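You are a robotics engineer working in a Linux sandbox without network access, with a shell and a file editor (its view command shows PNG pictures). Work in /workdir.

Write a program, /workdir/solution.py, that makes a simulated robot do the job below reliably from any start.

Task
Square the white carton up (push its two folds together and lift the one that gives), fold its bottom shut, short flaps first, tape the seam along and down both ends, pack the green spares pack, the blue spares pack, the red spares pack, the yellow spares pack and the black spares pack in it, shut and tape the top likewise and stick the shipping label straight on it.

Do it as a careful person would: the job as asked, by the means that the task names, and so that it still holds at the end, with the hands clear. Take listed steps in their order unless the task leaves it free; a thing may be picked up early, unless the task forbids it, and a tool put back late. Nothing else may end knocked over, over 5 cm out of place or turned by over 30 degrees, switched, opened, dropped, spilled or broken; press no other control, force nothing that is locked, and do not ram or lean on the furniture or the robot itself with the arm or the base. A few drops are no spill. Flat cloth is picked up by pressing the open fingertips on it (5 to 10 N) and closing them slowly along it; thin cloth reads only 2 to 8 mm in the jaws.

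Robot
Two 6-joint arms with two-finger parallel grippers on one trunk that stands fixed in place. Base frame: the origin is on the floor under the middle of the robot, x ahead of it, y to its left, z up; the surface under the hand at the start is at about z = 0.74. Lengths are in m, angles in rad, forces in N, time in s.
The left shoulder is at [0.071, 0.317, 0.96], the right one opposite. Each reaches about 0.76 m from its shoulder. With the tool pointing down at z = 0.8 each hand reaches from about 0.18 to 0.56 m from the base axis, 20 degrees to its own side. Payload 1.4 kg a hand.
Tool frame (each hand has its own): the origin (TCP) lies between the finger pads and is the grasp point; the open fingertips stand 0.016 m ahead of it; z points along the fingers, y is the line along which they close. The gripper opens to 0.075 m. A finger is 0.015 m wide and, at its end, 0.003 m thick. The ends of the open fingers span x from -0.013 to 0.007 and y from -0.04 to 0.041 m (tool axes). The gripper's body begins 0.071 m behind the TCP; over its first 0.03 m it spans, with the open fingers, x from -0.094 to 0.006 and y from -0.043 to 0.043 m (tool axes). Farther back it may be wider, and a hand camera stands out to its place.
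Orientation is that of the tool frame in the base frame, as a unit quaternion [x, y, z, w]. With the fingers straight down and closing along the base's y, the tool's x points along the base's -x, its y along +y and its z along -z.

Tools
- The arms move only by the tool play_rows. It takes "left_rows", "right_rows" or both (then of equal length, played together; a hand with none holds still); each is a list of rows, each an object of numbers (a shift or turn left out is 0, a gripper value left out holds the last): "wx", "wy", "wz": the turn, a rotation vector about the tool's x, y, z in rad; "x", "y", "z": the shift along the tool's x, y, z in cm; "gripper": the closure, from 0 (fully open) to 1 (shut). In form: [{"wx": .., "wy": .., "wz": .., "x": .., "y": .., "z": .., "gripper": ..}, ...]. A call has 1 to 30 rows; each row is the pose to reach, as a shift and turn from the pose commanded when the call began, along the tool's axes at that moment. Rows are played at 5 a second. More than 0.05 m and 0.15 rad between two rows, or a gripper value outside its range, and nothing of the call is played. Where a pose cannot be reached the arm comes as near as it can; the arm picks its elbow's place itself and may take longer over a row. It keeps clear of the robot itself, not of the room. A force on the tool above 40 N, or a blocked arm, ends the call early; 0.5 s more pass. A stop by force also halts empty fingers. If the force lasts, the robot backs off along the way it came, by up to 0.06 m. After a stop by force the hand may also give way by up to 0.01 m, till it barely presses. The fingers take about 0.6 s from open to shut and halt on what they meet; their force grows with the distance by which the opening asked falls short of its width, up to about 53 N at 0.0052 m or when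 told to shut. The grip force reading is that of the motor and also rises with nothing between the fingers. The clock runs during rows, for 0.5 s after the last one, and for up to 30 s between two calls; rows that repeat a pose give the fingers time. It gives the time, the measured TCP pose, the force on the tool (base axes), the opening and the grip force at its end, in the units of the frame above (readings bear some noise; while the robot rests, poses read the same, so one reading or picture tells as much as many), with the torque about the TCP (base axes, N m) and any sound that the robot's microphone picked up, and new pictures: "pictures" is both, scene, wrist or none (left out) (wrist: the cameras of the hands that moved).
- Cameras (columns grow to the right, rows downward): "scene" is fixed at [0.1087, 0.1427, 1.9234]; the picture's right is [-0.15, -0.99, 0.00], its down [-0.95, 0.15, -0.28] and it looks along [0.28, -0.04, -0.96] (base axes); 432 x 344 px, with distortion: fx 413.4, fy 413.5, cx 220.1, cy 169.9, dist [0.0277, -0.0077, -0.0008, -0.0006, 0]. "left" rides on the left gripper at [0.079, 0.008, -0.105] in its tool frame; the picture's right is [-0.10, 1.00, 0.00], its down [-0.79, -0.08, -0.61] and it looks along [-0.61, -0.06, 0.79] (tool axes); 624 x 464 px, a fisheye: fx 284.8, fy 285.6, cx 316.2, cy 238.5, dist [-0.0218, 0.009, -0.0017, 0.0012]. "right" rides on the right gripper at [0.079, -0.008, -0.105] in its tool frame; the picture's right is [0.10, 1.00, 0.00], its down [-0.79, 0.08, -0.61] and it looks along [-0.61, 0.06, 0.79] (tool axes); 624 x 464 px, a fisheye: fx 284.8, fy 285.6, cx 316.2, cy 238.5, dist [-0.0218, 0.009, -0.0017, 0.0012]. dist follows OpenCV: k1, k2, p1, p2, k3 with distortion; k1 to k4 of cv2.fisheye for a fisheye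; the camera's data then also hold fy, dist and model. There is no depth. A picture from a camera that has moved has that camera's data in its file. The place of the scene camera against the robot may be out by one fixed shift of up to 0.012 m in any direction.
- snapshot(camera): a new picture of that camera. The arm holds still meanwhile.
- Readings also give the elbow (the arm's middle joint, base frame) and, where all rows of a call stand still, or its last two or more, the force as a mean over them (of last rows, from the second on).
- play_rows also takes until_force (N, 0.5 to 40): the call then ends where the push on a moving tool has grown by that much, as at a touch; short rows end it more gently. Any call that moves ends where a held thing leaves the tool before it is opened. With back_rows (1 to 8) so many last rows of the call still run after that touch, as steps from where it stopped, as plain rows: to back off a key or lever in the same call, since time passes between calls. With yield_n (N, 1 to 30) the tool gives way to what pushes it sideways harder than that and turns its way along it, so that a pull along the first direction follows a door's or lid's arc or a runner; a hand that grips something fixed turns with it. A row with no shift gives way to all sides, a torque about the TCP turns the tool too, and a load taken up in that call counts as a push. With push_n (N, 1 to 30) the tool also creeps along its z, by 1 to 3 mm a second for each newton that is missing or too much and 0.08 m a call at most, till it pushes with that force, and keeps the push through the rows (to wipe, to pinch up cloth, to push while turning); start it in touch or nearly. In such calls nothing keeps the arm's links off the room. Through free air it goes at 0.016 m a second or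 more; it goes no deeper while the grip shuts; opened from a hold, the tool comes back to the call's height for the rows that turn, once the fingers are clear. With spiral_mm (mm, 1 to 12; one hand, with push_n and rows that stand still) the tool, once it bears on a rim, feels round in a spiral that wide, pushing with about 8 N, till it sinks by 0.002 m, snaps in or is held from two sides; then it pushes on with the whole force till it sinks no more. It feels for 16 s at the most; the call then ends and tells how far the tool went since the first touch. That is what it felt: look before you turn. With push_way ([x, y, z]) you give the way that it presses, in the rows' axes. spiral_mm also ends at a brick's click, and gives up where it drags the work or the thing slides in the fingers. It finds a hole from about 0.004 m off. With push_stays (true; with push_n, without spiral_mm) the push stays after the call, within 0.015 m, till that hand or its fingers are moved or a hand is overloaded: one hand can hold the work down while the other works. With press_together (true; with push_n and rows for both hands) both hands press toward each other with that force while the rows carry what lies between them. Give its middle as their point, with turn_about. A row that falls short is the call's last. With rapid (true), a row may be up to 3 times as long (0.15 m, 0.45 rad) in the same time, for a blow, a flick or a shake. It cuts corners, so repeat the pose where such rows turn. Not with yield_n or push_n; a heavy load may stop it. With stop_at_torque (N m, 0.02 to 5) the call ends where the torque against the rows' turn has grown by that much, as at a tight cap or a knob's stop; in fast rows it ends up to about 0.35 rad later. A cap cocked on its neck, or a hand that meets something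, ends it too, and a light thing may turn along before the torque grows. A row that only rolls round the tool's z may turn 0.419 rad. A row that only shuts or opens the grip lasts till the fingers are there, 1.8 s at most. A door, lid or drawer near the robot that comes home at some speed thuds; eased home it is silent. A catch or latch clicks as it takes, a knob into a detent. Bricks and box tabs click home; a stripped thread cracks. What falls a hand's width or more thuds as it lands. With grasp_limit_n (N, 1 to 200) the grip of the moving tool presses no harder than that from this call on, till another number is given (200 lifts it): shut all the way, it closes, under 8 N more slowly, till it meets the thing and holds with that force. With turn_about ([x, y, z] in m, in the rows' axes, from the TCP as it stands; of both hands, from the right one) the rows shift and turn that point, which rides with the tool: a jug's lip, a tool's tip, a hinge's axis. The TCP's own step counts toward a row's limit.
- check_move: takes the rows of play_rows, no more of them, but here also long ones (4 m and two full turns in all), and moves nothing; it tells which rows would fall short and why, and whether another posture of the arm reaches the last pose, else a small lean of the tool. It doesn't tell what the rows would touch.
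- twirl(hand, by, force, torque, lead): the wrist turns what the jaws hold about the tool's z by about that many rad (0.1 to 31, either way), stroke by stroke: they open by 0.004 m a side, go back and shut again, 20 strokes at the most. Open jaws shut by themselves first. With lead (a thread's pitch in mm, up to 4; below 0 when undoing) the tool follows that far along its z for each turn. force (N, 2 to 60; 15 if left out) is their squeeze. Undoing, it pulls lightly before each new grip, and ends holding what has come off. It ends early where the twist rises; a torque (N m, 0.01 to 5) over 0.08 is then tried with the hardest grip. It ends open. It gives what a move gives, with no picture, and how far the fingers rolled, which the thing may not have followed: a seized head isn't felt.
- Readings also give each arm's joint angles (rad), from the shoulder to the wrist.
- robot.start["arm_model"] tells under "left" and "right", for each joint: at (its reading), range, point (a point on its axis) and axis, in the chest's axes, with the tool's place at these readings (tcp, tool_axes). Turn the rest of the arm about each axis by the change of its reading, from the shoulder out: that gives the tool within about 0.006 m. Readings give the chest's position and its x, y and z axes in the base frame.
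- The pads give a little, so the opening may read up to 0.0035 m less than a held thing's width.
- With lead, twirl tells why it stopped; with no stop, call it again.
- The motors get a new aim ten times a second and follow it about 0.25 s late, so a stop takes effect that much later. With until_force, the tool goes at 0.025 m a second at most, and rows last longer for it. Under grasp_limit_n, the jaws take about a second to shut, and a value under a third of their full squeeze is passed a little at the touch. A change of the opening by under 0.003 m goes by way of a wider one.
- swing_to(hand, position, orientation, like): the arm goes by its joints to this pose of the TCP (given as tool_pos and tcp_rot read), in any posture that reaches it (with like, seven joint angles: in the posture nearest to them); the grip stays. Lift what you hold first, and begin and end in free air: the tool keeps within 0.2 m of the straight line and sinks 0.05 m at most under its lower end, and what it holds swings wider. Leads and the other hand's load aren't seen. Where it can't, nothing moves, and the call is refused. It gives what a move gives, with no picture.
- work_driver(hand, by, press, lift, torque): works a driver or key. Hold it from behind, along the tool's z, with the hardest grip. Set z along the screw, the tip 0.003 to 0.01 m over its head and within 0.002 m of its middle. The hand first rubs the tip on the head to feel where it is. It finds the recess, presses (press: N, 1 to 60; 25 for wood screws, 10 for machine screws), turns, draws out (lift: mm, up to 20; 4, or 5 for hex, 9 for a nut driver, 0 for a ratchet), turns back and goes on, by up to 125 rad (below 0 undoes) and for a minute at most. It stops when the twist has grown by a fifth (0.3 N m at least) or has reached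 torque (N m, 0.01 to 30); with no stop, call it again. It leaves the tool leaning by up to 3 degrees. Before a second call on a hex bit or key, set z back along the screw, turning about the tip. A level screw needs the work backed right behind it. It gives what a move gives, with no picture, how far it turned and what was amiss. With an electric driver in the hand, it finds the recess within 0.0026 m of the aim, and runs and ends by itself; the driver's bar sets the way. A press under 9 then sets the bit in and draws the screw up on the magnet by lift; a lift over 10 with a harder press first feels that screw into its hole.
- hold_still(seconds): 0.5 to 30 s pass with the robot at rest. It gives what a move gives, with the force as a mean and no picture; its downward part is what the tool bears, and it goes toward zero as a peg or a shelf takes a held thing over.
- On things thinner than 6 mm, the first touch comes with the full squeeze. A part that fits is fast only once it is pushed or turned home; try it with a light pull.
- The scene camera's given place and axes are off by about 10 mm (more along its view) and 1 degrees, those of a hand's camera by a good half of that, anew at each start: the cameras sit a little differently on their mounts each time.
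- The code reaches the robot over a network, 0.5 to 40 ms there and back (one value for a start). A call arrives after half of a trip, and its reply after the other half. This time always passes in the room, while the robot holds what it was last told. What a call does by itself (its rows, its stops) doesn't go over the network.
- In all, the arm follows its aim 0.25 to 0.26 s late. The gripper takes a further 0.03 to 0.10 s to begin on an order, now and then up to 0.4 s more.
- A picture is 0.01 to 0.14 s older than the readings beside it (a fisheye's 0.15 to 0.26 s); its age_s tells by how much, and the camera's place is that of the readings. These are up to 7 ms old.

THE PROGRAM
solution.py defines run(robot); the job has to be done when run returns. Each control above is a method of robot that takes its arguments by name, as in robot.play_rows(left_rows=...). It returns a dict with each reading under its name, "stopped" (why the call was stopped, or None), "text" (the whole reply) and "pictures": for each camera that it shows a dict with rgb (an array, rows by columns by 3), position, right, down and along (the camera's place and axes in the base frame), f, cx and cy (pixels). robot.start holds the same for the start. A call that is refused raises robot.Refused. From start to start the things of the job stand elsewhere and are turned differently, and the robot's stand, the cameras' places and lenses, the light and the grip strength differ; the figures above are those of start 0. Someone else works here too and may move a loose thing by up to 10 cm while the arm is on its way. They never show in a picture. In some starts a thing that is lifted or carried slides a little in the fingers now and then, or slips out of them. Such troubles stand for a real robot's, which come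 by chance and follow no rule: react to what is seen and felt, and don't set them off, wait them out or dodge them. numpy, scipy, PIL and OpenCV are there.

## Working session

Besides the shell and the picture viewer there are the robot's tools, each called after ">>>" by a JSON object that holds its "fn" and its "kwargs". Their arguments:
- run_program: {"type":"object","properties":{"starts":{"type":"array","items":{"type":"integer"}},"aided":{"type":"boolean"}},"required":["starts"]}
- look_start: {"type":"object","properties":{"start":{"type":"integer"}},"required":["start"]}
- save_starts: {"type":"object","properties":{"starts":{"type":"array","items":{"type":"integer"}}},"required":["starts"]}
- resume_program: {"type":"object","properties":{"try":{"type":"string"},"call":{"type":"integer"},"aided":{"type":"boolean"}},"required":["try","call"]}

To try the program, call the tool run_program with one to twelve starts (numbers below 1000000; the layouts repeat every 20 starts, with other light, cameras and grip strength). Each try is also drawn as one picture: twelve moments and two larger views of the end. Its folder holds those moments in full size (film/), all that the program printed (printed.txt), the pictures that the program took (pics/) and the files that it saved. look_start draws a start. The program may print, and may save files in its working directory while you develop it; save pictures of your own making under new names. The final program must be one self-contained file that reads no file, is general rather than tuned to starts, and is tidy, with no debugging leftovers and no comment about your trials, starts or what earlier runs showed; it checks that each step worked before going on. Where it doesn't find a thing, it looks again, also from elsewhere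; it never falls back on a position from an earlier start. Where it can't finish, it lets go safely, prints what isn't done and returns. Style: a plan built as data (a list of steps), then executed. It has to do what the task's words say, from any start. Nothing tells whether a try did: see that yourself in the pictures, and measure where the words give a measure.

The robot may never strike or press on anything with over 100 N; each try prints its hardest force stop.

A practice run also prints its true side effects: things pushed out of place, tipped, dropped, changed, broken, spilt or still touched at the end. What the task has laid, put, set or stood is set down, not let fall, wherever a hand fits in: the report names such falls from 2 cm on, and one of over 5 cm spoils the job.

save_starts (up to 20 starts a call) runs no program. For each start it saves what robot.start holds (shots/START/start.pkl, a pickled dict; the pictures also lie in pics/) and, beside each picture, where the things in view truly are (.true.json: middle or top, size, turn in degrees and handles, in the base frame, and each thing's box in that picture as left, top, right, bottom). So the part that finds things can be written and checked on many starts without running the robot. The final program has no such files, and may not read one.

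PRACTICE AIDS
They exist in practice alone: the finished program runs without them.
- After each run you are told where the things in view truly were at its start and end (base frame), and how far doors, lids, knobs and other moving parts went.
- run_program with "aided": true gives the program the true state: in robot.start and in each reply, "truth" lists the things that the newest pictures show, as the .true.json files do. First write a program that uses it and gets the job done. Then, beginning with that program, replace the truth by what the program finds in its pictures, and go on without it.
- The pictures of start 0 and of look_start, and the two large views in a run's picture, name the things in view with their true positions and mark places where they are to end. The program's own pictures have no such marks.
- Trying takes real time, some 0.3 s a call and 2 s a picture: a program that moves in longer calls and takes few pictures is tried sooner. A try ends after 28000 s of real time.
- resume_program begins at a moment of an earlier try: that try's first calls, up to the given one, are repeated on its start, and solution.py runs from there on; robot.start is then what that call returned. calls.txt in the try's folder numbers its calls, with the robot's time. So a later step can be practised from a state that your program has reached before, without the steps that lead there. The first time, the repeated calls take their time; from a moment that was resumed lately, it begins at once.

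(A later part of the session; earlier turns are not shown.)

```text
truly, at the start (base frame, m): white carton middle [0.348, 0.044, 0.742], turned -70.0 degrees; spares pack middle [0.398, 0.254, 0.76], turned 84.0 degrees; white carton inside top [0.306, 0.029, 0.828], turned -70.0 degrees; spares pack middle [0.274, 0.279, 0.756], turned -115.0 degrees; spares pack middle [0.511, 0.389, 0.753], turned 78.0 degrees; spares pack middle [0.374, 0.421, 0.755], turned 114.0 degrees; spares pack middle [0.534, 0.289, 0.752], turned 71.0 degrees; shipping label middle [0.424, -0.53, 0.815], turned -91.0 degrees; white carton front bottom flap middle [0.259, 0.012, 0.742], turned to 0.0 degrees (shut 90.0, open 0.0); white carton back bottom flap middle [0.317, -0.148, 0.752], turned to 0.0 degrees (shut 90.0, open 0.0); white carton left bottom flap middle [0.251, 0.047, 0.749], turned to 0.0 degrees (shut 90.0, open 0.0); white carton back wall middle [0.405, -0.116, 0.752], turned to 178.0 degrees (shut 90.0, open 0.0); white carton left wall middle [0.336, 0.077, 0.749], turned to 2.0 degrees (shut 90.0, open 0.0); white carton front top flap middle [0.436, 0.076, 0.742], turned to 0.0 degrees (shut 90.0, open 0.0); white carton back top flap middle [0.494, -0.084, 0.752], turned to 0.0 degrees (shut 90.0, open 0.0); white carton left top flap middle [0.42, 0.108, 0.749], turned to 0.0 degrees (shut 90.0, open 0.0)
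truly, at the end (base frame, m): white carton middle [0.507, 0.002, 0.792], turned -92.0 degrees; shipping label middle [0.382, -0.001, 0.845], turned -1.0 degrees; red tape gun middle [0.361, -0.355, 0.769], turned 4.0 degrees; white carton right wall middle [0.416, -0.121, 0.792], turned to 87.8 degrees (shut 90.0, open 0.0); white carton left wall middle [0.423, 0.123, 0.792], turned to 87.8 degrees (shut 90.0, open 0.0); white carton right top flap middle [0.416, -0.078, 0.839], turned to 89.9 degrees (shut 90.0, open 0.0); white carton left top flap middle [0.423, 0.079, 0.839], turned to 89.9 degrees (shut 90.0, open 0.0); label feeder middle [0.45, -0.531, 0.777], turned -91.0 degrees; white carton back top flap middle [0.376, -0.001, 0.843], turned to 90.2 degrees (shut 90.0, open 0.0); white carton back wall middle [0.333, 0.0, 0.792], turned to 92.2 degrees (shut 90.0, open 0.0); white carton front top flap middle [0.463, 0.003, 0.843], turned to 90.1 degrees (shut 90.0, open 0.0)
truly, parts that move: white carton front bottom flap turns from 90 (shut) to 0 (open) degrees: 0 at the start, -1.3 to 90.3 on the way, 90 at the end; white carton back bottom flap turns from 90 (shut) to 0 (open) degrees: 0 at the start, 0 to 90.3 on the way, 90 at the end; white carton left bottom flap turns from 90 (shut) to 0 (open) degrees: 0 at the start, -0.2 to 130.2 on the way, 89.7 at the end; white carton back wall turns from 90 (shut) to 0 (open) degrees: 178 at the start, 46.3 to 178 on the way, 92.2 at the end; white carton left wall turns from 90 (shut) to 0 (open) degrees: 2 at the start, 2 to 104.6 on the way, 87.8 at the end; white carton front top flap turns from 90 (shut) to 0 (open) degrees: 0 at the start, -1.7 to 90.3 on the way, 90.1 at the end; white carton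 back top flap turns from 90 (shut) to 0 (open) degrees: 0 at the start, 0 to 90.3 on the way, 90.2 at the end; white carton left top flap turns from 90 (shut) to 0 (open) degrees: 0 at the start, -0.4 to 122.5 on the way, 89.9 at the end
55 73 84 115 163 174 187 200 229 264 275 286 305 322 340 357 384 398 411 439 474 485 513 522 536 537 t 1060.9 real 1140

start 75: the program ran to its end; ended at 1184 s after 535 calls; force stops 0; side effects: none; picture: runs/096_start75/film.png
truly, at the start (base frame, m): spares pack middle [0.693, 0.422, 0.76], turned 67.0 degrees; white carton inside top [0.367, 0.297, 0.828], turned -91.0 degrees; spares pack middle [0.31, 0.481, 0.756], turned -108.0 degrees; spares pack middle [0.536, 0.522, 0.753], turned 97.0 degrees; spares pack middle [0.351, 0.591, 0.755], turned -114.0 degrees; spares pack middle [0.44, 0.543, 0.752], turned 7.0 degrees; shipping label middle [0.694, -0.191, 0.815], turned -110.0 degrees; white carton back bottom flap middle [0.315, 0.128, 0.752], turned to 0.0 degrees (shut 90.0, open 0.0); white carton back wall middle [0.408, 0.126, 0.752], turned to 178.0 degrees (shut 90.0, open 0.0); white carton back top flap middle [0.502, 0.125, 0.752], turned to 0.0 degrees (shut 90.0, open 0.0); red tape gun middle [0.463, -0.156, 0.769], turned 2.0 degrees; white carton front bottom flap middle [0.318, 0.298, 0.742], turned to 0.0 degrees (shut 90.0, open 0.0); white carton left bottom flap middle [0.322, 0.333, 0.749], turned to 0.0 degrees (shut 90.0, open 0.0); white carton left wall middle [0.412, 0.331, 0.749], turned to 2.0 degrees (shut 90.0, open 0.0); white carton front top flap middle [0.505, 0.294, 0.742], turned to 0.0 degrees (shut 90.0, open 0.0); white carton left top flap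 middle [0.502, 0.33, 0.749], turned to 0.0 degrees (shut 90.0, open 0.0)
truly, at the end (base frame, m): white carton middle [0.54, 0.082, 0.792], turned -92.0 degrees; shipping label middle [0.41, 0.086, 0.845], turned -2.0 degrees; white carton left top flap middle [0.457, 0.16, 0.839], turned to 89.9 degrees (shut 90.0, open 0.0); white carton left wall middle [0.457, 0.203, 0.792], turned to 87.8 degrees (shut 90.0, open 0.0); white carton back top flap middle [0.409, 0.08, 0.843], turned to 90.2 degrees (shut 90.0, open 0.0); white carton back wall middle [0.366, 0.082, 0.792], turned to 92.2 degrees (shut 90.0, open 0.0); red tape gun middle [0.464, -0.161, 0.769], turned 0.0 degrees; white carton front top flap middle [0.497, 0.083, 0.843], turned to 90.1 degrees (shut 90.0, open 0.0); white carton right wall middle [0.448, -0.04, 0.792], turned to 87.8 degrees (shut 90.0, open 0.0); white carton right top flap middle [0.448, 0.003, 0.839], turned to 89.9 degrees (shut 90.0, open 0.0)
truly, parts that move: white carton back bottom flap turns from 90 (shut) to 0 (open) degrees: 0 at the start, -0.5 to 90.3 on the way, 90 at the end; white carton back wall turns from 90 (shut) to 0 (open) degrees: 178 at the start, 46.2 to 178 on the way, 92.2 at the end; white carton back top flap turns from 90 (shut) to 0 (open) degrees: 0 at the start, 0 to 90.3 on the way, 90.2 at the end; white carton front bottom flap turns from 90 (shut) to 0 (open) degrees: 0 at the start, -1.4 to 90.3 on the way, 90 at the end; white carton left bottom flap turns from 90 (shut) to 0 (open) degrees: 0 at the start, 0 to 132.9 on the way, 89.7 at the end; white carton left wall turns from 90 (shut) to 0 (open) degrees: 2 at the start, 2 to 103.5 on the way, 87.8 at the end; white carton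 front top flap turns from 90 (shut) to 0 (open) degrees: 0 at the start, -4.5 to 90.3 on the way, 90.1 at the end; white carton left top flap turns from 90 (shut) to 0 (open) degrees: 0 at the start, -0.2 to 126.2 on the way, 89.9 at the end
55 76 87 87 133 144 157 170 198 233 244 255 295 312 330 359 375 389 402 432 472 483 511 520 534 535 t 1183.5 real 1329

start 79: the program did not end by itself; ended at 95 s after 70 calls; force stops 0; side effects: none; picture: runs/096_start79/film.png
truly, at the start (base frame, m): white carton middle [0.4, 0.14, 0.742], turned -90.0 degrees; spares pack middle [0.382, 0.518, 0.76], turned -97.0 degrees; white carton inside top [0.355, 0.14, 0.828], turned -90.0 degrees; spares pack middle [0.264, 0.4, 0.756], turned -23.0 degrees; spares pack middle [0.488, 0.441, 0.753], turned -74.0 degrees; spares pack middle [0.598, 0.386, 0.755], turned 80.0 degrees; spares pack middle [0.48, 0.308, 0.752], turned 174.0 degrees; shipping label middle [0.505, -0.405, 0.815], turned -90.0 degrees; white carton back bottom flap middle [0.306, -0.03, 0.752], turned to 0.0 degrees (shut 90.0, open 0.0); white carton back wall middle [0.4, -0.03, 0.752], turned to 178.0 degrees (shut 90.0, open 0.0); white carton front bottom flap middle [0.306, 0.14, 0.742], turned to 0.0 degrees (shut 90.0, open 0.0); white carton left bottom flap middle [0.31, 0.175, 0.749], turned to 0.0 degrees (shut 90.0, open 0.0); white carton left wall middle [0.4, 0.175, 0.749], turned to 2.0 degrees (shut 90.0, open 0.0); white carton back top flap middle [0.494, -0.03, 0.752], turned to 0.0 degrees (shut 90.0, open 0.0); white carton front top flap middle [0.494, 0.14, 0.742], turned to 0.0 degrees (shut 90.0, open 0.0); white carton left top flap middle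 [0.49, 0.175, 0.749], turned to 0.0 degrees (shut 90.0, open 0.0)
truly, at the end (base frame, m): spares pack middle [0.382, 0.518, 0.76], turned -97.0 degrees; white carton inside top [0.355, 0.14, 0.828], turned -90.0 degrees; spares pack middle [0.264, 0.4, 0.756], turned -23.0 degrees; spares pack middle [0.488, 0.441, 0.753], turned -74.0 degrees; spares pack middle [0.598, 0.386, 0.755], turned 80.0 degrees; spares pack middle [0.48, 0.308, 0.752], turned 174.0 degrees; shipping label middle [0.505, -0.405, 0.815], turned -90.0 degrees; red tape gun middle [0.413, -0.256, 0.769], turned 2.0 degrees; white carton left bottom flap middle [0.31, 0.175, 0.749], turned to 0.0 degrees (shut 90.0, open 0.0); white carton left wall middle [0.4, 0.175, 0.749], turned to 2.0 degrees (shut 90.0, open 0.0); white carton front bottom flap middle [0.306, 0.14, 0.742], turned to 0.0 degrees (shut 90.0, open 0.0); label feeder middle [0.531, -0.405, 0.777], turned -90.0 degrees; white carton left top flap middle [0.49, 0.175, 0.749], turned to 0.0 degrees (shut 90.0, open 0.0); white carton right bottom flap middle [0.31, -0.065, 0.745], turned to -0.0 degrees (shut 90.0, open 0.0); white carton front top flap middle [0.494, 0.14, 0.742], turned to 0.0 degrees (shut 90.0, open 0.0); white carton right wall middle [0.4, -0.065, 0.745], turned to 2.0 degrees (shut 90.0, open 0.0)
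truly, parts that move: white carton back bottom flap turns from 90 (shut) to 0 (open) degrees: 0 at the start, 0 to 0 on the way, 0 at the end; white carton back wall turns from 90 (shut) to 0 (open) degrees: 178 at the start, 178 to 178 on the way, 178 at the end; white carton front bottom flap turns from 90 (shut) to 0 (open) degrees: 0 at the start, 0 to 0 on the way, 0 at the end; white carton left bottom flap turns from 90 (shut) to 0 (open) degrees: 0 at the start, 0 to 0 on the way, 0 at the end; white carton left wall turns from 90 (shut) to 0 (open) degrees: 2 at the start, 2 to 2 on the way, 2 at the end; white carton back top flap turns from 90 (shut) to 0 (open) degrees: 0 at the start, 0 to 0 on the way, 0 at the end; white carton front top flap turns from 90 (shut) to 0 (open) degrees: 0 at the start, 0 to 0 on the way, 0 at the end; white carton left top flap turns from 90 (shut) to 0 (open) degrees: 0 at the start, 0 to 0 on the way, 0 at the end
55
```

```bash
cd /workdir; ls; wc -l src/*.py; ls runs | tail -15; ls runs/096_start79; cat runs/096_start79/printed.txt | tail -30; tail -20 runs/096_start79/calls.txt
```

```text
pics
runs
shots
solution.py
src
start0
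w
   105 src/a_base.py
    79 src/b_body.py
   203 src/b_rig.py
    29 src/c_cam.py
   179 src/d_see.py
    61 src/dev.py
    66 src/dev2.py
   212 src/e_world.py
   176 src/f_plan.py
   185 src/g_eyes.py
   180 src/h_poses.py
   165 src/i_layout.py
   120 src/j_job.py
   224 src/k_table.py
   326 src/l_carton.py
    52 src/m_label.py
    51 src/n_run.py
  2413 total
094_start66
094_start67
095_start0
096_start57
096_start61
096_start65
096_start67
096_start68
096_start69
096_start70
096_start71
096_start72
096_start73
096_start75
096_start79
calls.txt
film
film.png
pics
printed.txt
solution.py
55 51 68.4 s hold_still
52 68.4 s snapshot
53 69.6 s play_rows
54 70.7 s hold_still
55 70.7 s snapshot
56 72.9 s play_rows
57 77.3 s play_rows
58 80.0 s play_rows
59 81.0 s hold_still
60 81.1 s snapshot
61 83.0 s play_rows
62 84.0 s hold_still
63 84.1 s snapshot
64 87.5 s play_rows
65 90.8 s play_rows
66 91.9 s hold_still
67 91.9 s snapshot
68 93.7 s play_rows
69 94.8 s hold_still
70 94.8 s snapshot
```

```bash
cd /workdir; cat src/k_table.py
```

```text
from j_job import *

# What is looked for at first: by which hand, and between which corners.
SOUGHT = {"sheet": ("left", (0.48, -0.3), (0.9, 0.45)), "feeder": ("right", (0.22, -0.68), (0.82, -0.05)),
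          "gun": ("right", (0.12, -0.58), (0.6, 0)), **dict.fromkeys(PACKS, ("left", (0.12, -0.1), (0.85, 0.78))),
          "table": ("right", (0.08, -0.78), (0.38, -0.35))}


def calibrate(job):
    """Find the flat carton, and from many views of it how the arms and their cameras are off."""
    job.things["unseen"] = UNSEEN
    job.rest(*job.arms)
    for y, swing in ((0.05, 20), (0.15, 0), (-0.05, 40)):
        views = job.eyes.look(job.arms, np.array([0.42, y, TABLE]), 0.42, 55, swing)
        match, frame = max((search([view], FLAT_PATTERN, (0.17, -0.25), (0.62, 0.35), rad(range(-42, 43, 6))) for view in views), key=lambda found: found[0])
        if match > 0.6:
            break
    else:
        raise Trouble("the flat carton is not to be seen")
    carton = Carton(frame.then(-Y * FLAT_MIDDLE))
    for arm in job.arms:
        job.rest(job.rig.other(arm))
        for goal in job.planner.varied_views(arm, frame(Y * 0.04 * arm.side), 7):
            job.go({arm: goal})
            views.append(job.eyes.view(arm))
    if job.eyes.calibrate(views, [carton], WIDE)[0] < 60 * len(views):
        raise Trouble("the views of the flat carton do not agree")
    job.things["carton"], job.first_views = carton, views


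def survey(job):
    """Find everything else on the table, and refine the calibration on all of it."""
    makers = {"table": make_table, "sheet": make_sheet, "feeder": make_feeder, "gun": make_gun}
    views, found = list(job.first_views), {}
    for arm, (x, y) in product(job.arms[::-1], ((0.55, 0.3), (0.4, 0.45))):
        job.rest(job.rig.other(arm))
        views += job.eyes.look([arm], np.array([x, y * arm.side, TABLE]), 0.38, 65)
    for name, (hand, low, high) in SOUGHT.items():
        found[name] = make_pack(name) if name in PACKS else makers[name]()
        if name == "table":
            high = high[0], min(high[1], found["feeder"].frame.p[1] - 0.06, found["gun"].frame.p[1] - 0.12)
        targets = list(product((0.7, 0.3), repeat=2))
        while not job.eyes.spot(found[name], views, low, high):
            if not targets:
                raise Trouble(f"the {name} is not to be seen")
            arm = getattr(job, hand)
            job.rest(job.rig.other(arm))
            views += job.eyes.look([arm], np.r_[low + np.subtract(high, low) * targets.pop(), TABLE], 0.38, 60)
    job.things.update(found)
    del job.things["unseen"]
    job.rest(job.left)
    views += job.eyes.find(job.right, "feeder")
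    job.eyes.calibrate(views, [thing for thing in job.things.values() if thing.outlines], CLOSE)
    job.gun_home = job.things["gun"].frame
    job.layout.choose_stations()
    job.layout.choose_station("label", {"gun": job.things["gun"]}, [label_knack(job.things["feeder"])])


def ready_gun(job):
    """See that the tape gun lies aside, turned so that it can be taken up for taping."""
    arm, gun = job.right, job.things["gun"]
    cartons = [Carton(job.layout.stations[name].frame, STATIONS[name][0], shut=90) for name in ("bottom", "top")]
    handy = lambda frame, room: all(any(job.usable(arm, "gun", frame, [TAPING_GRASPS[carton.stance]], room, carton=carton)) for carton in cartons)
    if (job.carton.stance != "flat" or job.layout.spare(gun) > 0) and handy(gun.frame, 0.005):
        return
    for apart, spare in ((0.035, 0.035), (0.025, 0.015), (0.025, 0), (0.02, -0.015), (0.01, 0), (0.01, -0.015), (0.005, -0.03)):
        places = job.layout.free_places("gun", np.arange(0.16, 0.62, 0.015), np.arange(-0.6, -0.1, 0.015), range(-150, 151, 10), apart, spare)
        if job.carry(arm, "gun", (frame for frame in places if handy(frame, 0.012)), CARRY_GRASPS):
            return
    raise Trouble("there is no place to lay the tape gun aside")


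def stowing_grasps(job, pack, berth, carton):
    """The grasps in which a pack goes to a berth, the roomiest first."""
    arm, knack, walls = job.left, stow_knack(pack, berth), Carton(carton.frame, "upright")
    walls.hollow = True
    gap = job.planner.gauge(arm, ["carton"], {**job.layout.fixtures(), "carton": walls}, (), **knack.shape)
    rated = [(job.planner.rate(arm, knack.keys(arm, carton, grasp), gap, 0.005), grasp) for grasp, in knack.styles]
    return [grasp for room, grasp in sorted(rated, key=lambda pair: -min(pair[0], 0.012)) if room > 0.005]


def draw_near(job, colour):
    """Slide a pack that cannot be grasped where it lies toward the robot, under the fingertips."""
    arm, pack = job.left, job.things[colour]
    job.eyes.find(arm, colour)
    others, balls = [box for name, thing in job.things.items() if name != colour for box in thing.boxes()], pack.balls()
    frame, homeward = pack.frame, unit((arm_base(arm.hand) - pack.frame.p) * [1, 1, 0])

    def worth(shift):
        gap = min(box_gaps(Frame(frame.p + shift * share, frame.R).balls(balls), others).min() for share in np.linspace(0.2, 1, 5))
        graspable = any(job.usable(arm, colour, Frame(frame.p + shift, frame.R), pack_grasps(pack, FAR_TILTS), 0.02))
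        return min(gap, 0.015), graspable, shift @ homeward - np.linalg.norm(shift) * (1.5 if graspable else 0)

    shift = max((rz(rad(bearing)) @ homeward * length for bearing in range(-60, 61, 15) for length in (0.04, 0.07, 0.1, 0.14)), key=worth)
    tipping = lambda spot: np.max(np.abs(frame.local(spot + 0.7 * pack.size[2] * unit(shift)))[:2] - pack.size[:2] / 2)
    spots = sorted(frame(grid((0, 0.25, -0.25), (0, 0.12, -0.12, 0.24, -0.24), 1).reshape(-1, 3) * pack.size), key=tipping)
    spot, style = job.planner.choose(arm, f"reach the {colour} pack", product(spots, product(range(15, 46, 5), (0,), (0, 100, -100))),
                                     lambda spot, style: [dabbing(arm, spot + shift * k, style, up) for k in (0, 1) for up in (0, 0.03)],
                                     enough=0.01, touch=[colour], width=0.015)
    start, end = (dabbing(arm, spot + shift * k, style, 0, 6) for k in (0, 1))
    pull = start.push + 3 * unit(shift)
    job.go({arm: dabbing(arm, spot, style, 0.03, grip=1 if style[2] else 0.8)})
    job.move({arm: [dabbing(arm, spot, style), start, start.but(push=pull), end.but(push=pull), end,
                    dabbing(arm, spot + shift, style), dabbing(arm, spot + shift, style, 0.03)]}, speed=0.05)
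    pack.frame = Frame(frame.p + shift, frame.R)
    job.eyes.find(arm, colour)


def pack_places(job, colour, grasps, spare, carton):
    """Free places from which a pack can be taken in one of these grasps while the carton stands open."""
    places = job.layout.free_places(colour, np.arange(0.18, 0.66, 0.025), np.arange(0.1, 0.76, 0.025), range(0, 180, 30), 0.03, spare)
    return (frame for frame in places if any(job.usable(job.left, colour, frame, grasps, 0.018, open_carton=carton)))


def make_room(job):
    """Bring each pack to where it is out of the way, and can be grasped or drawn near past the open carton."""
    job.layout.choose_stations(gun=job.things["gun"])
    arm, carton = job.left, job.layout.stations["pack"]

    def lies_well(colour, spare):
        pack = job.things[colour]
        return job.layout.spare(pack) > spare / 2 and (carton.frame.local(pack.frame.p)[1] > HALF_LENGTH + 0.04 or any(
            job.usable(arm, colour, pack.frame, pack_grasps(pack, FAR_TILTS), max(spare / 2, 0.008), open_carton=carton)))

    for spare in (0.022, 0.022, 0.022, 0.012, 0.004, -0.01, -0.04):
        amiss = [colour for colour in PACKS if not lies_well(colour, spare)]
        if not amiss:
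            return
        for colour in sorted(amiss, key=lambda colour: np.linalg.norm(job.things[colour].frame.p - arm_base(arm.hand))):
            grasps = pack_grasps(job.things[colour], FAR_TILTS)
            if not any(job.usable(arm, colour, job.things[colour].frame, grasps)):
                draw_near(job, colour)
            if not lies_well(colour, spare):
                wishes = stowing_grasps(job, job.things[colour], BERTHS[colour], carton)[:4], grasps[:8]
                job.carry(arm, colour, chain(*(pack_places(job, colour, wish, max(spare, 0), carton) for wish in wishes)), grasps)
    raise Trouble("the packs cannot be got out of the way")


def bring_to_hand(job, colour, grasps):
    """Gives one of these grasps in which a pack can be taken, once it or the packs round it have been moved as needed."""
    arm, pack = job.left, job.things[colour]
    apart = lambda frame: np.linalg.norm(frame.p - pack.frame.p)
    for hemmed_in in (False, False, True, False, True, False, True, False):
        for grasp in job.usable(arm, colour, pack.frame, grasps):
            return grasp
        if job.carry(arm, colour, pack_places(job, colour, grasps[:4], -1, job.carton), pack_grasps(pack, FAR_TILTS)):
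            continue
        for other in sorted(set(PACKS) & set(job.things) - {colour}, key=lambda other: apart(job.things[other].frame)) if hemmed_in else ():
            ways = pack_grasps(job.things[other], FAR_TILTS)
            if job.carry(arm, other, (frame for frame in pack_places(job, other, ways[:2], -1, job.carton) if apart(frame) > 0.18), ways):
                break
        else:
            draw_near(job, colour)
    raise Trouble(f"the {colour} pack cannot be taken up for packing")


def free_berths(job, colour):
    """Berths for a pack, each on top of whatever lies there: those that bear it and keep it low first, and of these its own."""
    length, width, height = job.things[colour].size
    rated = []
    for x, y, _, lean in (BERTHS[colour], *SPARE_BERTHS):
        sole = patch(width / 2, length / 2, x, y)
        ground = np.zeros(len(sole))
        for pack in job.stowed:
            ground = np.maximum(ground, (np.abs(pack.frame.local(sole)) < pack.size / 2)[:, :2].all(1) * (pack.frame(pack.size)[2] - FLOOR))
        level = ground.max()
        rated.append((np.mean(ground > level - 0.005) < 0.55, max(level + height, 0.056), (x, y, level, lean)))
    return [berth for *_, berth in sorted(rated, key=lambda each: each[:2])]


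def is_stowed(job, colour):
    """Look for a pack in the open carton, and note how it lies there."""
    pack = job.eyes.find_inside(job.left, colour, {FLOOR} | {round(other.frame(other.size)[2], 3) for other in job.stowed})
    if pack:
        job.stowed.append(pack)
        del job.things[colour]
    return bool(pack)


def stow(job, colour):
    """Set a pack down in the open carton."""
    if colour not in job.things:
        return
    arm, pack = job.left, job.things[colour]
    job.rest(job.right)
    for berth in free_berths(job, colour):
        grasps = stowing_grasps(job, pack, berth, job.carton)
        if grasps:
            break
    grasp = bring_to_hand(job, colour, grasps)
    job.take(arm, colour, grasp)
    job.eyes.find_carton([job.right])
    job.rest(job.right)
    above, *down = stowing(job.carton, pack, berth, grasp)
    job.go({arm: above}, speed=0.16)
    job.move({arm: down}, speed=0.07)
    job.check_grip(arm, colour, pack.width)
    job.check_down(f"the {colour} pack does not go down to its berth", 0.012, arm)
    job.part_with(arm, Frame(np.add(berth[:3], UP * FLOOR), rz(np.pi / 2)))
    job.stowed.append(job.things.pop(colour))
    job.move({arm: arm.goal.but(grip=closure_for(pack.width + 0.008))}, rest=3)
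    job.move({arm: above}, speed=0.1)


def recover(job):
    """Let go safely, and find whatever has slipped from a hand."""
    job.let_go()
    for name, arm in list(job.fallen.items()):
        try:
            job.eyes.find(arm, name)
        except Trouble:
            if not (name in PACKS and job.carton.stance == "upright" and is_stowed(job, name)):
                raise
        del job.fallen[name]


def return_gun(job):
    """Lay the tape gun back where it was found."""
    gun = job.things["gun"]
    at_home = lambda: np.linalg.norm(gun.frame([-ROLL, ROLL]) - job.gun_home([-ROLL, ROLL]), axis=1).max() < 0.025
    if not at_home() and job.carry(job.right, "gun", [job.gun_home], CARRY_GRASPS):
        job.eyes.confirm(job.right, "gun")
    if not at_home():
        raise Trouble("the tape gun is not back at its place")
```

```bash
cd /workdir; cat src/i_layout.py; cat runs/096_start79/printed.txt; ls runs/096_start79/pics | tail -5
```

```text
from h_poses import *


class Knack:
    """A piece of hand work on the carton: keys(arm, carton, *style) gives its telling goals in one of its styles.

    raised names the flaps that stand up meanwhile, and beside(carton) gives the goals of the tape gun meanwhile. The first
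    style that leaves enough room is used.
    """

    def __init__(self, hand, what, keys, styles=((),), width=0.0, raised=(), burden=NOTHING, beside=lambda carton: [],
                 touch=("carton",), enough=ROOMY):
        self.hand, self.what, self.keys, self.styles, self.raised, self.beside = hand, what, keys, list(styles), raised, beside
        self.shape, self.touch, self.enough = dict(width=width, burden=burden), touch, enough


def clamp_knacks(slope):
    keys = lambda arm, carton: [clamping(arm, carton.middle, slope, out) for out in (0, 0.03)]
    return [Knack(hand, "clamp the carton", keys, width=0.06) for hand in SIDE]


def pinch_knack(flap, styles, **more):
    keys = lambda arm, carton, *style: [pinching(arm, carton.top, flap, style, *key) for key in ((0, 0), (65, 0), (81, 0), (81, 0.05), (0, 0.07))]
    return Knack("left", f"pinch the {flap} flap", keys, styles, 0.01, **more)


def tape_knack(stance):
    """Running the tape gun, with an allowance for the way the carton creeps while its flaps are folded."""
    def keys(arm, carton):
        crept = Carton(carton.frame.then(Y * 0.012, rz(-0.04)), stance)
        return taping(crept, TAPE_DOWN[2:4] + TAPE_EASE + TAPE_CUT) + taping(carton, TAPE_START + TAPE_UP[3::5] + TAPE_ON)

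    return Knack("right", "run the tape gun", keys, width=0.022, burden=TAPING_GRASPS[stance].inverse().balls(make_gun().balls()))


def stow_knack(pack, berth):
    return Knack("left", "stow a pack", lambda arm, carton, grasp: stowing(carton, pack, berth, grasp)[::-1], zip(pack_grasps(pack)),
                 pack.width + 0.008, tuple(FLAP_WAYS))


def label_knack(feeder):
    def keys(arm, carton, tilt, *hold):
        return (label_pinching(offered_label(feeder), tilt, *hold)[:2] + label_holding(offered_label(feeder), LABEL_PEEL, tilt, *hold)
                + label_holding(label_place(carton.top), [LABEL_LAY[0], LABEL_LAY[-1], (-0.04, 0.012)], LABEL_TILT, *hold))

    styles = [(tilt, slew, camera) for tilt in (25, 35, 45, 55) for slew in sorted(range(-75, 16, 15), key=abs) for camera in (1, -1) if camera * slew >= -45]
    return Knack("right", "handle the label", keys, styles, 0.02, touch=("carton", "feeder"), enough=0.012)


DAB_STYLES = sorted(product((0, 15, 30), (0, 20, -20, 35, -35), (0, -90, 90)), key=lambda style: np.abs(style) @ [1, 1, 0.3])
FOLD_STYLES = [(0, 0), (10, 0), (-10, 0), (0, 12), (20, 0), (-20, 0), (10, 12), (0, 24), (10, 24), (-30, 0), (20, 32)]
BACK = Knack("left", "back the carton", lambda arm, carton, *style: [backing(carton.frame, *key, style) for key in ((0, 0.01, 0.05), (0, 0.01, 0), (65, 0, 0))],
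             FOLD_STYLES, enough=0.012)
PRY = Knack("right", "pry the carton", lambda arm, carton, *style: [prying(carton.frame, *key, style) for key in ((2, 0.015, 0.05), (2, 0.015, 0), (75, 0, 0))],
            FOLD_STYLES)
LIFT_FOLD = Knack("right", "lift the fold", lambda arm, carton, *style: [bending(carton.frame, *key, style) for key in ((20, 0.03, 0.03), (20, 0, 0), (65, 0, 0))],
                  FOLD_STYLES, 0.045)
SQUARE = [Knack("left", "back the carton", lambda arm, carton: [backing(carton.frame, 95, out, out) for out in (0, 0.04)]),
          Knack("right", "bend the carton", lambda arm, carton: [bending(carton.frame, 65, 0.06, 0.04), bending(carton.frame, 129)], width=0.02)]
HOIST = [Knack(hand, "lift the carton", lambda arm, carton: [hoisting(arm, carton, up) for up in (0, 0.055)], width=0.05) for hand in SIDE]
FOLD = [Knack(hand, "fold a short flap", lambda arm, carton: [folding(arm, carton.top, *key) for key in ((0, 0.035), (60,), (124,))],
              raised=("far", "near")) for hand in SIDE]
SINK = Knack("right", "hold the short flaps", lambda arm, carton: [sinking(arm, carton.top, *key) for key in ((0.04,), (0.085,), (0.11, -0.01))], width=0.025)
PINCH = {"far": pinch_knack("far", [(55, 1), (50, 1)], raised=["near"], enough=0.01),
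         "near": pinch_knack("near", product((80, 90, 70, 100), (-1, 1)))}
CREASE = Knack("right", "crease the flaps", lambda arm, carton: [creasing(arm, carton.top, flap, 85, off) for flap in PINCH for off in (0, 0.065)])
STRADDLE = Knack("left", "hold the seam", lambda arm, carton: [straddling(arm, carton.top, up) for up in (0, 0.06)], width=JAWS)
TAPE = {stance: tape_knack(stance) for stance in TAPING_GRASPS}
ANCHOR = Knack("left", "hold the carton down", lambda *where: [goal.but(push=goal.push - Y * goal.push[2] / 4) for goal in anchoring(*where)[::-2]],
               product((-0.01, -0.04, 0.025), (27, 31, 23, 35, 19), (10, 22, -3), (-50, -25, -75, -100)),
               beside=lambda carton: taping(carton, TAPE_ON[-1:] + TAPE_DOWN[::2] + TAPE_DOWN[3:4]), enough=0.02)
PRESS = Knack("left", "press the label", lambda arm, carton: [label_pressing(arm, carton.top, along, 0.03) for along in (0.045, -0.045)], width=0.045)
SEAL = [PINCH["near"], PINCH["far"], STRADDLE, CREASE, SINK, *FOLD, ANCHOR]
STOW = [stow_knack(make_pack(colour), berth) for colour, berth in BERTHS.items()]

# Where the carton is worked on: its stance there, the work, and the places (x, y, yaw) to choose from.
STATIONS = {
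    "square": ("tube", SQUARE + clamp_knacks(TURN_FROM), ((0.42, 0.4, 0.44, 0.38), (0.04, 0, 0.08), (0,))),
    "turn": ("on flaps", clamp_knacks(TURN_TO) + HOIST, ((0.42, 0.4, 0.44), (0, 0.04), (0,))),
    "bottom": ("on flaps", [TAPE["on flaps"]] + SEAL + clamp_knacks(TURN_FROM) + HOIST, ((0.45, 0.43, 0.47, 0.41), (-0.06, -0.08, -0.04, -0.1, -0.02), (4, 0, 10))),
    "pack": ("upright", clamp_knacks(TURN_TO) + HOIST + STOW, ((0.42, 0.4, 0.44), (0.04, 0, 0.08), (0,))),
    "top": ("upright", [TAPE["upright"]] + SEAL + clamp_knacks(SLIDING) + HOIST, ((0.47, 0.45, 0.49, 0.43), (-0.08, -0.06, -0.1, -0.04, -0.01), (4, 0, 10, -6))),
    "label": ("upright", clamp_knacks(SLIDING) + [PRESS], ((0.42, 0.39, 0.45, 0.36, 0.48), (0, 0.04, 0.08, 0.12, 0.16), (0,))),
}


def prying_place(flat):
    """The flat carton where it is opened: as it lies, or farther out if its flaps would rise against the robot's trunk."""
    nearest = flat.frame(flat.solids[0])[:, 0].min()
    return flat if nearest > 0.172 else Carton(Frame(flat.frame.p + X * (0.22 - nearest), flat.frame.R))


class Layout:
    """Chooses where and in what style the work is done, and keeps the room for it free."""

    def __init__(self, planner):
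        self.planner, self.rig, self.things = planner, planner.rig, planner.things
        self.stations, self.reserved = {}, NOTHING

    def fixtures(self):
        return {name: self.things[name] for name in ("table", "sheet", "feeder")}

    def try_knack(self, knack, carton, things, beat=-1.0):
        """The room that a knack has at a carton, its best style, and balls that outline the arm at it."""
        arm, shut = getattr(self.rig, knack.hand), Carton(carton.frame, carton.stance, shut=90)
        shut.flaps.update(dict.fromkeys(knack.raised, 0))
        shut.hollow = len(knack.raised) == 4
        partner = np.vstack([NOTHING] + [self.planner.posed(self.rig.right, goal, **TAPE[carton.stance].shape) for goal in knack.beside(carton)])
        keys = lambda *style: knack.keys(arm, carton, *style)
        room, style = self.planner.best(arm, knack.styles, keys, beat, knack.enough, touch=knack.touch, things={**things, "carton": shut},
                                        partner=partner, **knack.shape)
        return room, style, [] if style is None else [self.planner.posed(arm, goal, **knack.shape) for goal in keys(*style)]

    def style(self, knack, carton=None):
        style = self.try_knack(knack, carton or self.things["carton"], self.things, TIGHT)[1]
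        if style is None:
            raise Trouble(f"the {knack.hand} hand has no room to {knack.what}")
        return style

    def choose_station(self, name, gun, more_knacks=()):
        """Choose the place that leaves a station's work the most room; gives balls that outline that work."""
        stance, knacks, choices = STATIONS[name]
        fixed, least, needed = self.fixtures(), 0.1 ** 2, None
        for x, y, yaw in product(*choices):
            carton = Carton(standing(x, y, rad(yaw)), stance)
            balls = [carton.frame.balls(carton.balls())]
            lack = min(box_gaps(balls[0], [box for thing in (*fixed.values(), *gun.values()) for box in thing.boxes()]).min() - ROOMY, 0) ** 2
            for knack in (*knacks, *more_knacks):
                if lack < least:
                    things = fixed if knack in (*TAPE.values(), *more_knacks) else {**fixed, **gun}
                    room, _, outlines = self.try_knack(knack, carton, things, knack.enough - np.sqrt(least - lack) - 0.001)
                    lack, balls = lack + max(knack.enough - room, 0) ** 2, balls + outlines * (knack not in TAPE.values())
            if lack < least:
                least, self.stations[name], needed = lack - 1e-5, carton, np.vstack(balls)
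        if needed is None:
            raise Trouble("the table has no room for the work")
        return needed

    def choose_stations(self, **gun):
        """Choose all stations but the last, clear of the tape gun if that is to stay where it lies."""
        flat = prying_place(self.things["carton"])
        needed = [balls for knack in (BACK, PRY, LIFT_FOLD) for balls in self.try_knack(knack, flat, self.fixtures())[2]]
        needed.append(flat.frame.balls(flat.balls()))
        before = flat.frame
        for name in list(STATIONS)[:-1]:
            needed.append(self.choose_station(name, gun))
            carton = self.stations[name]
            needed += [before.toward(carton.frame, share).balls(carton.balls()) for share in (0, 0.33, 0.67)]
            before = carton.frame
        needed = np.vstack(needed)
        self.reserved = needed[needed[:, 2] - needed[:, 3] < TABLE + 0.1]

    def spare(self, thing):
        """How far a thing is from the room that the work needs."""
        return box_gaps(self.reserved, thing.boxes()).min()

    def free_places(self, name, xs, ys, yaws, apart, spare):
        """Places on the table where a thing is clear of the others and of the work, the nearest first."""
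        thing, table = self.things[name], self.things["table"].frame
        others, balls = [box for other in self.things if other != name for box in self.things[other].boxes()], thing.balls()
        for x, y, yaw in sorted(product(xs, ys, yaws), key=lambda place: np.hypot(*(thing.frame.p[:2] - place[:2]))):
            frame = standing(x, y, rad(yaw))
            on_table = np.abs(table.local(frame(np.vstack(thing.solids[-3:])))[:, :2] - TABLE_SIZE / 2) < TABLE_SIZE / 2 - 0.02
            if on_table.all() and box_gaps(frame.balls(balls), others).min() > apart and self.spare(thing.moved(frame)) > spare:
                yield frame
55 075_right.png
080_left.json
080_left.png
084_left.json
084_left.png
```

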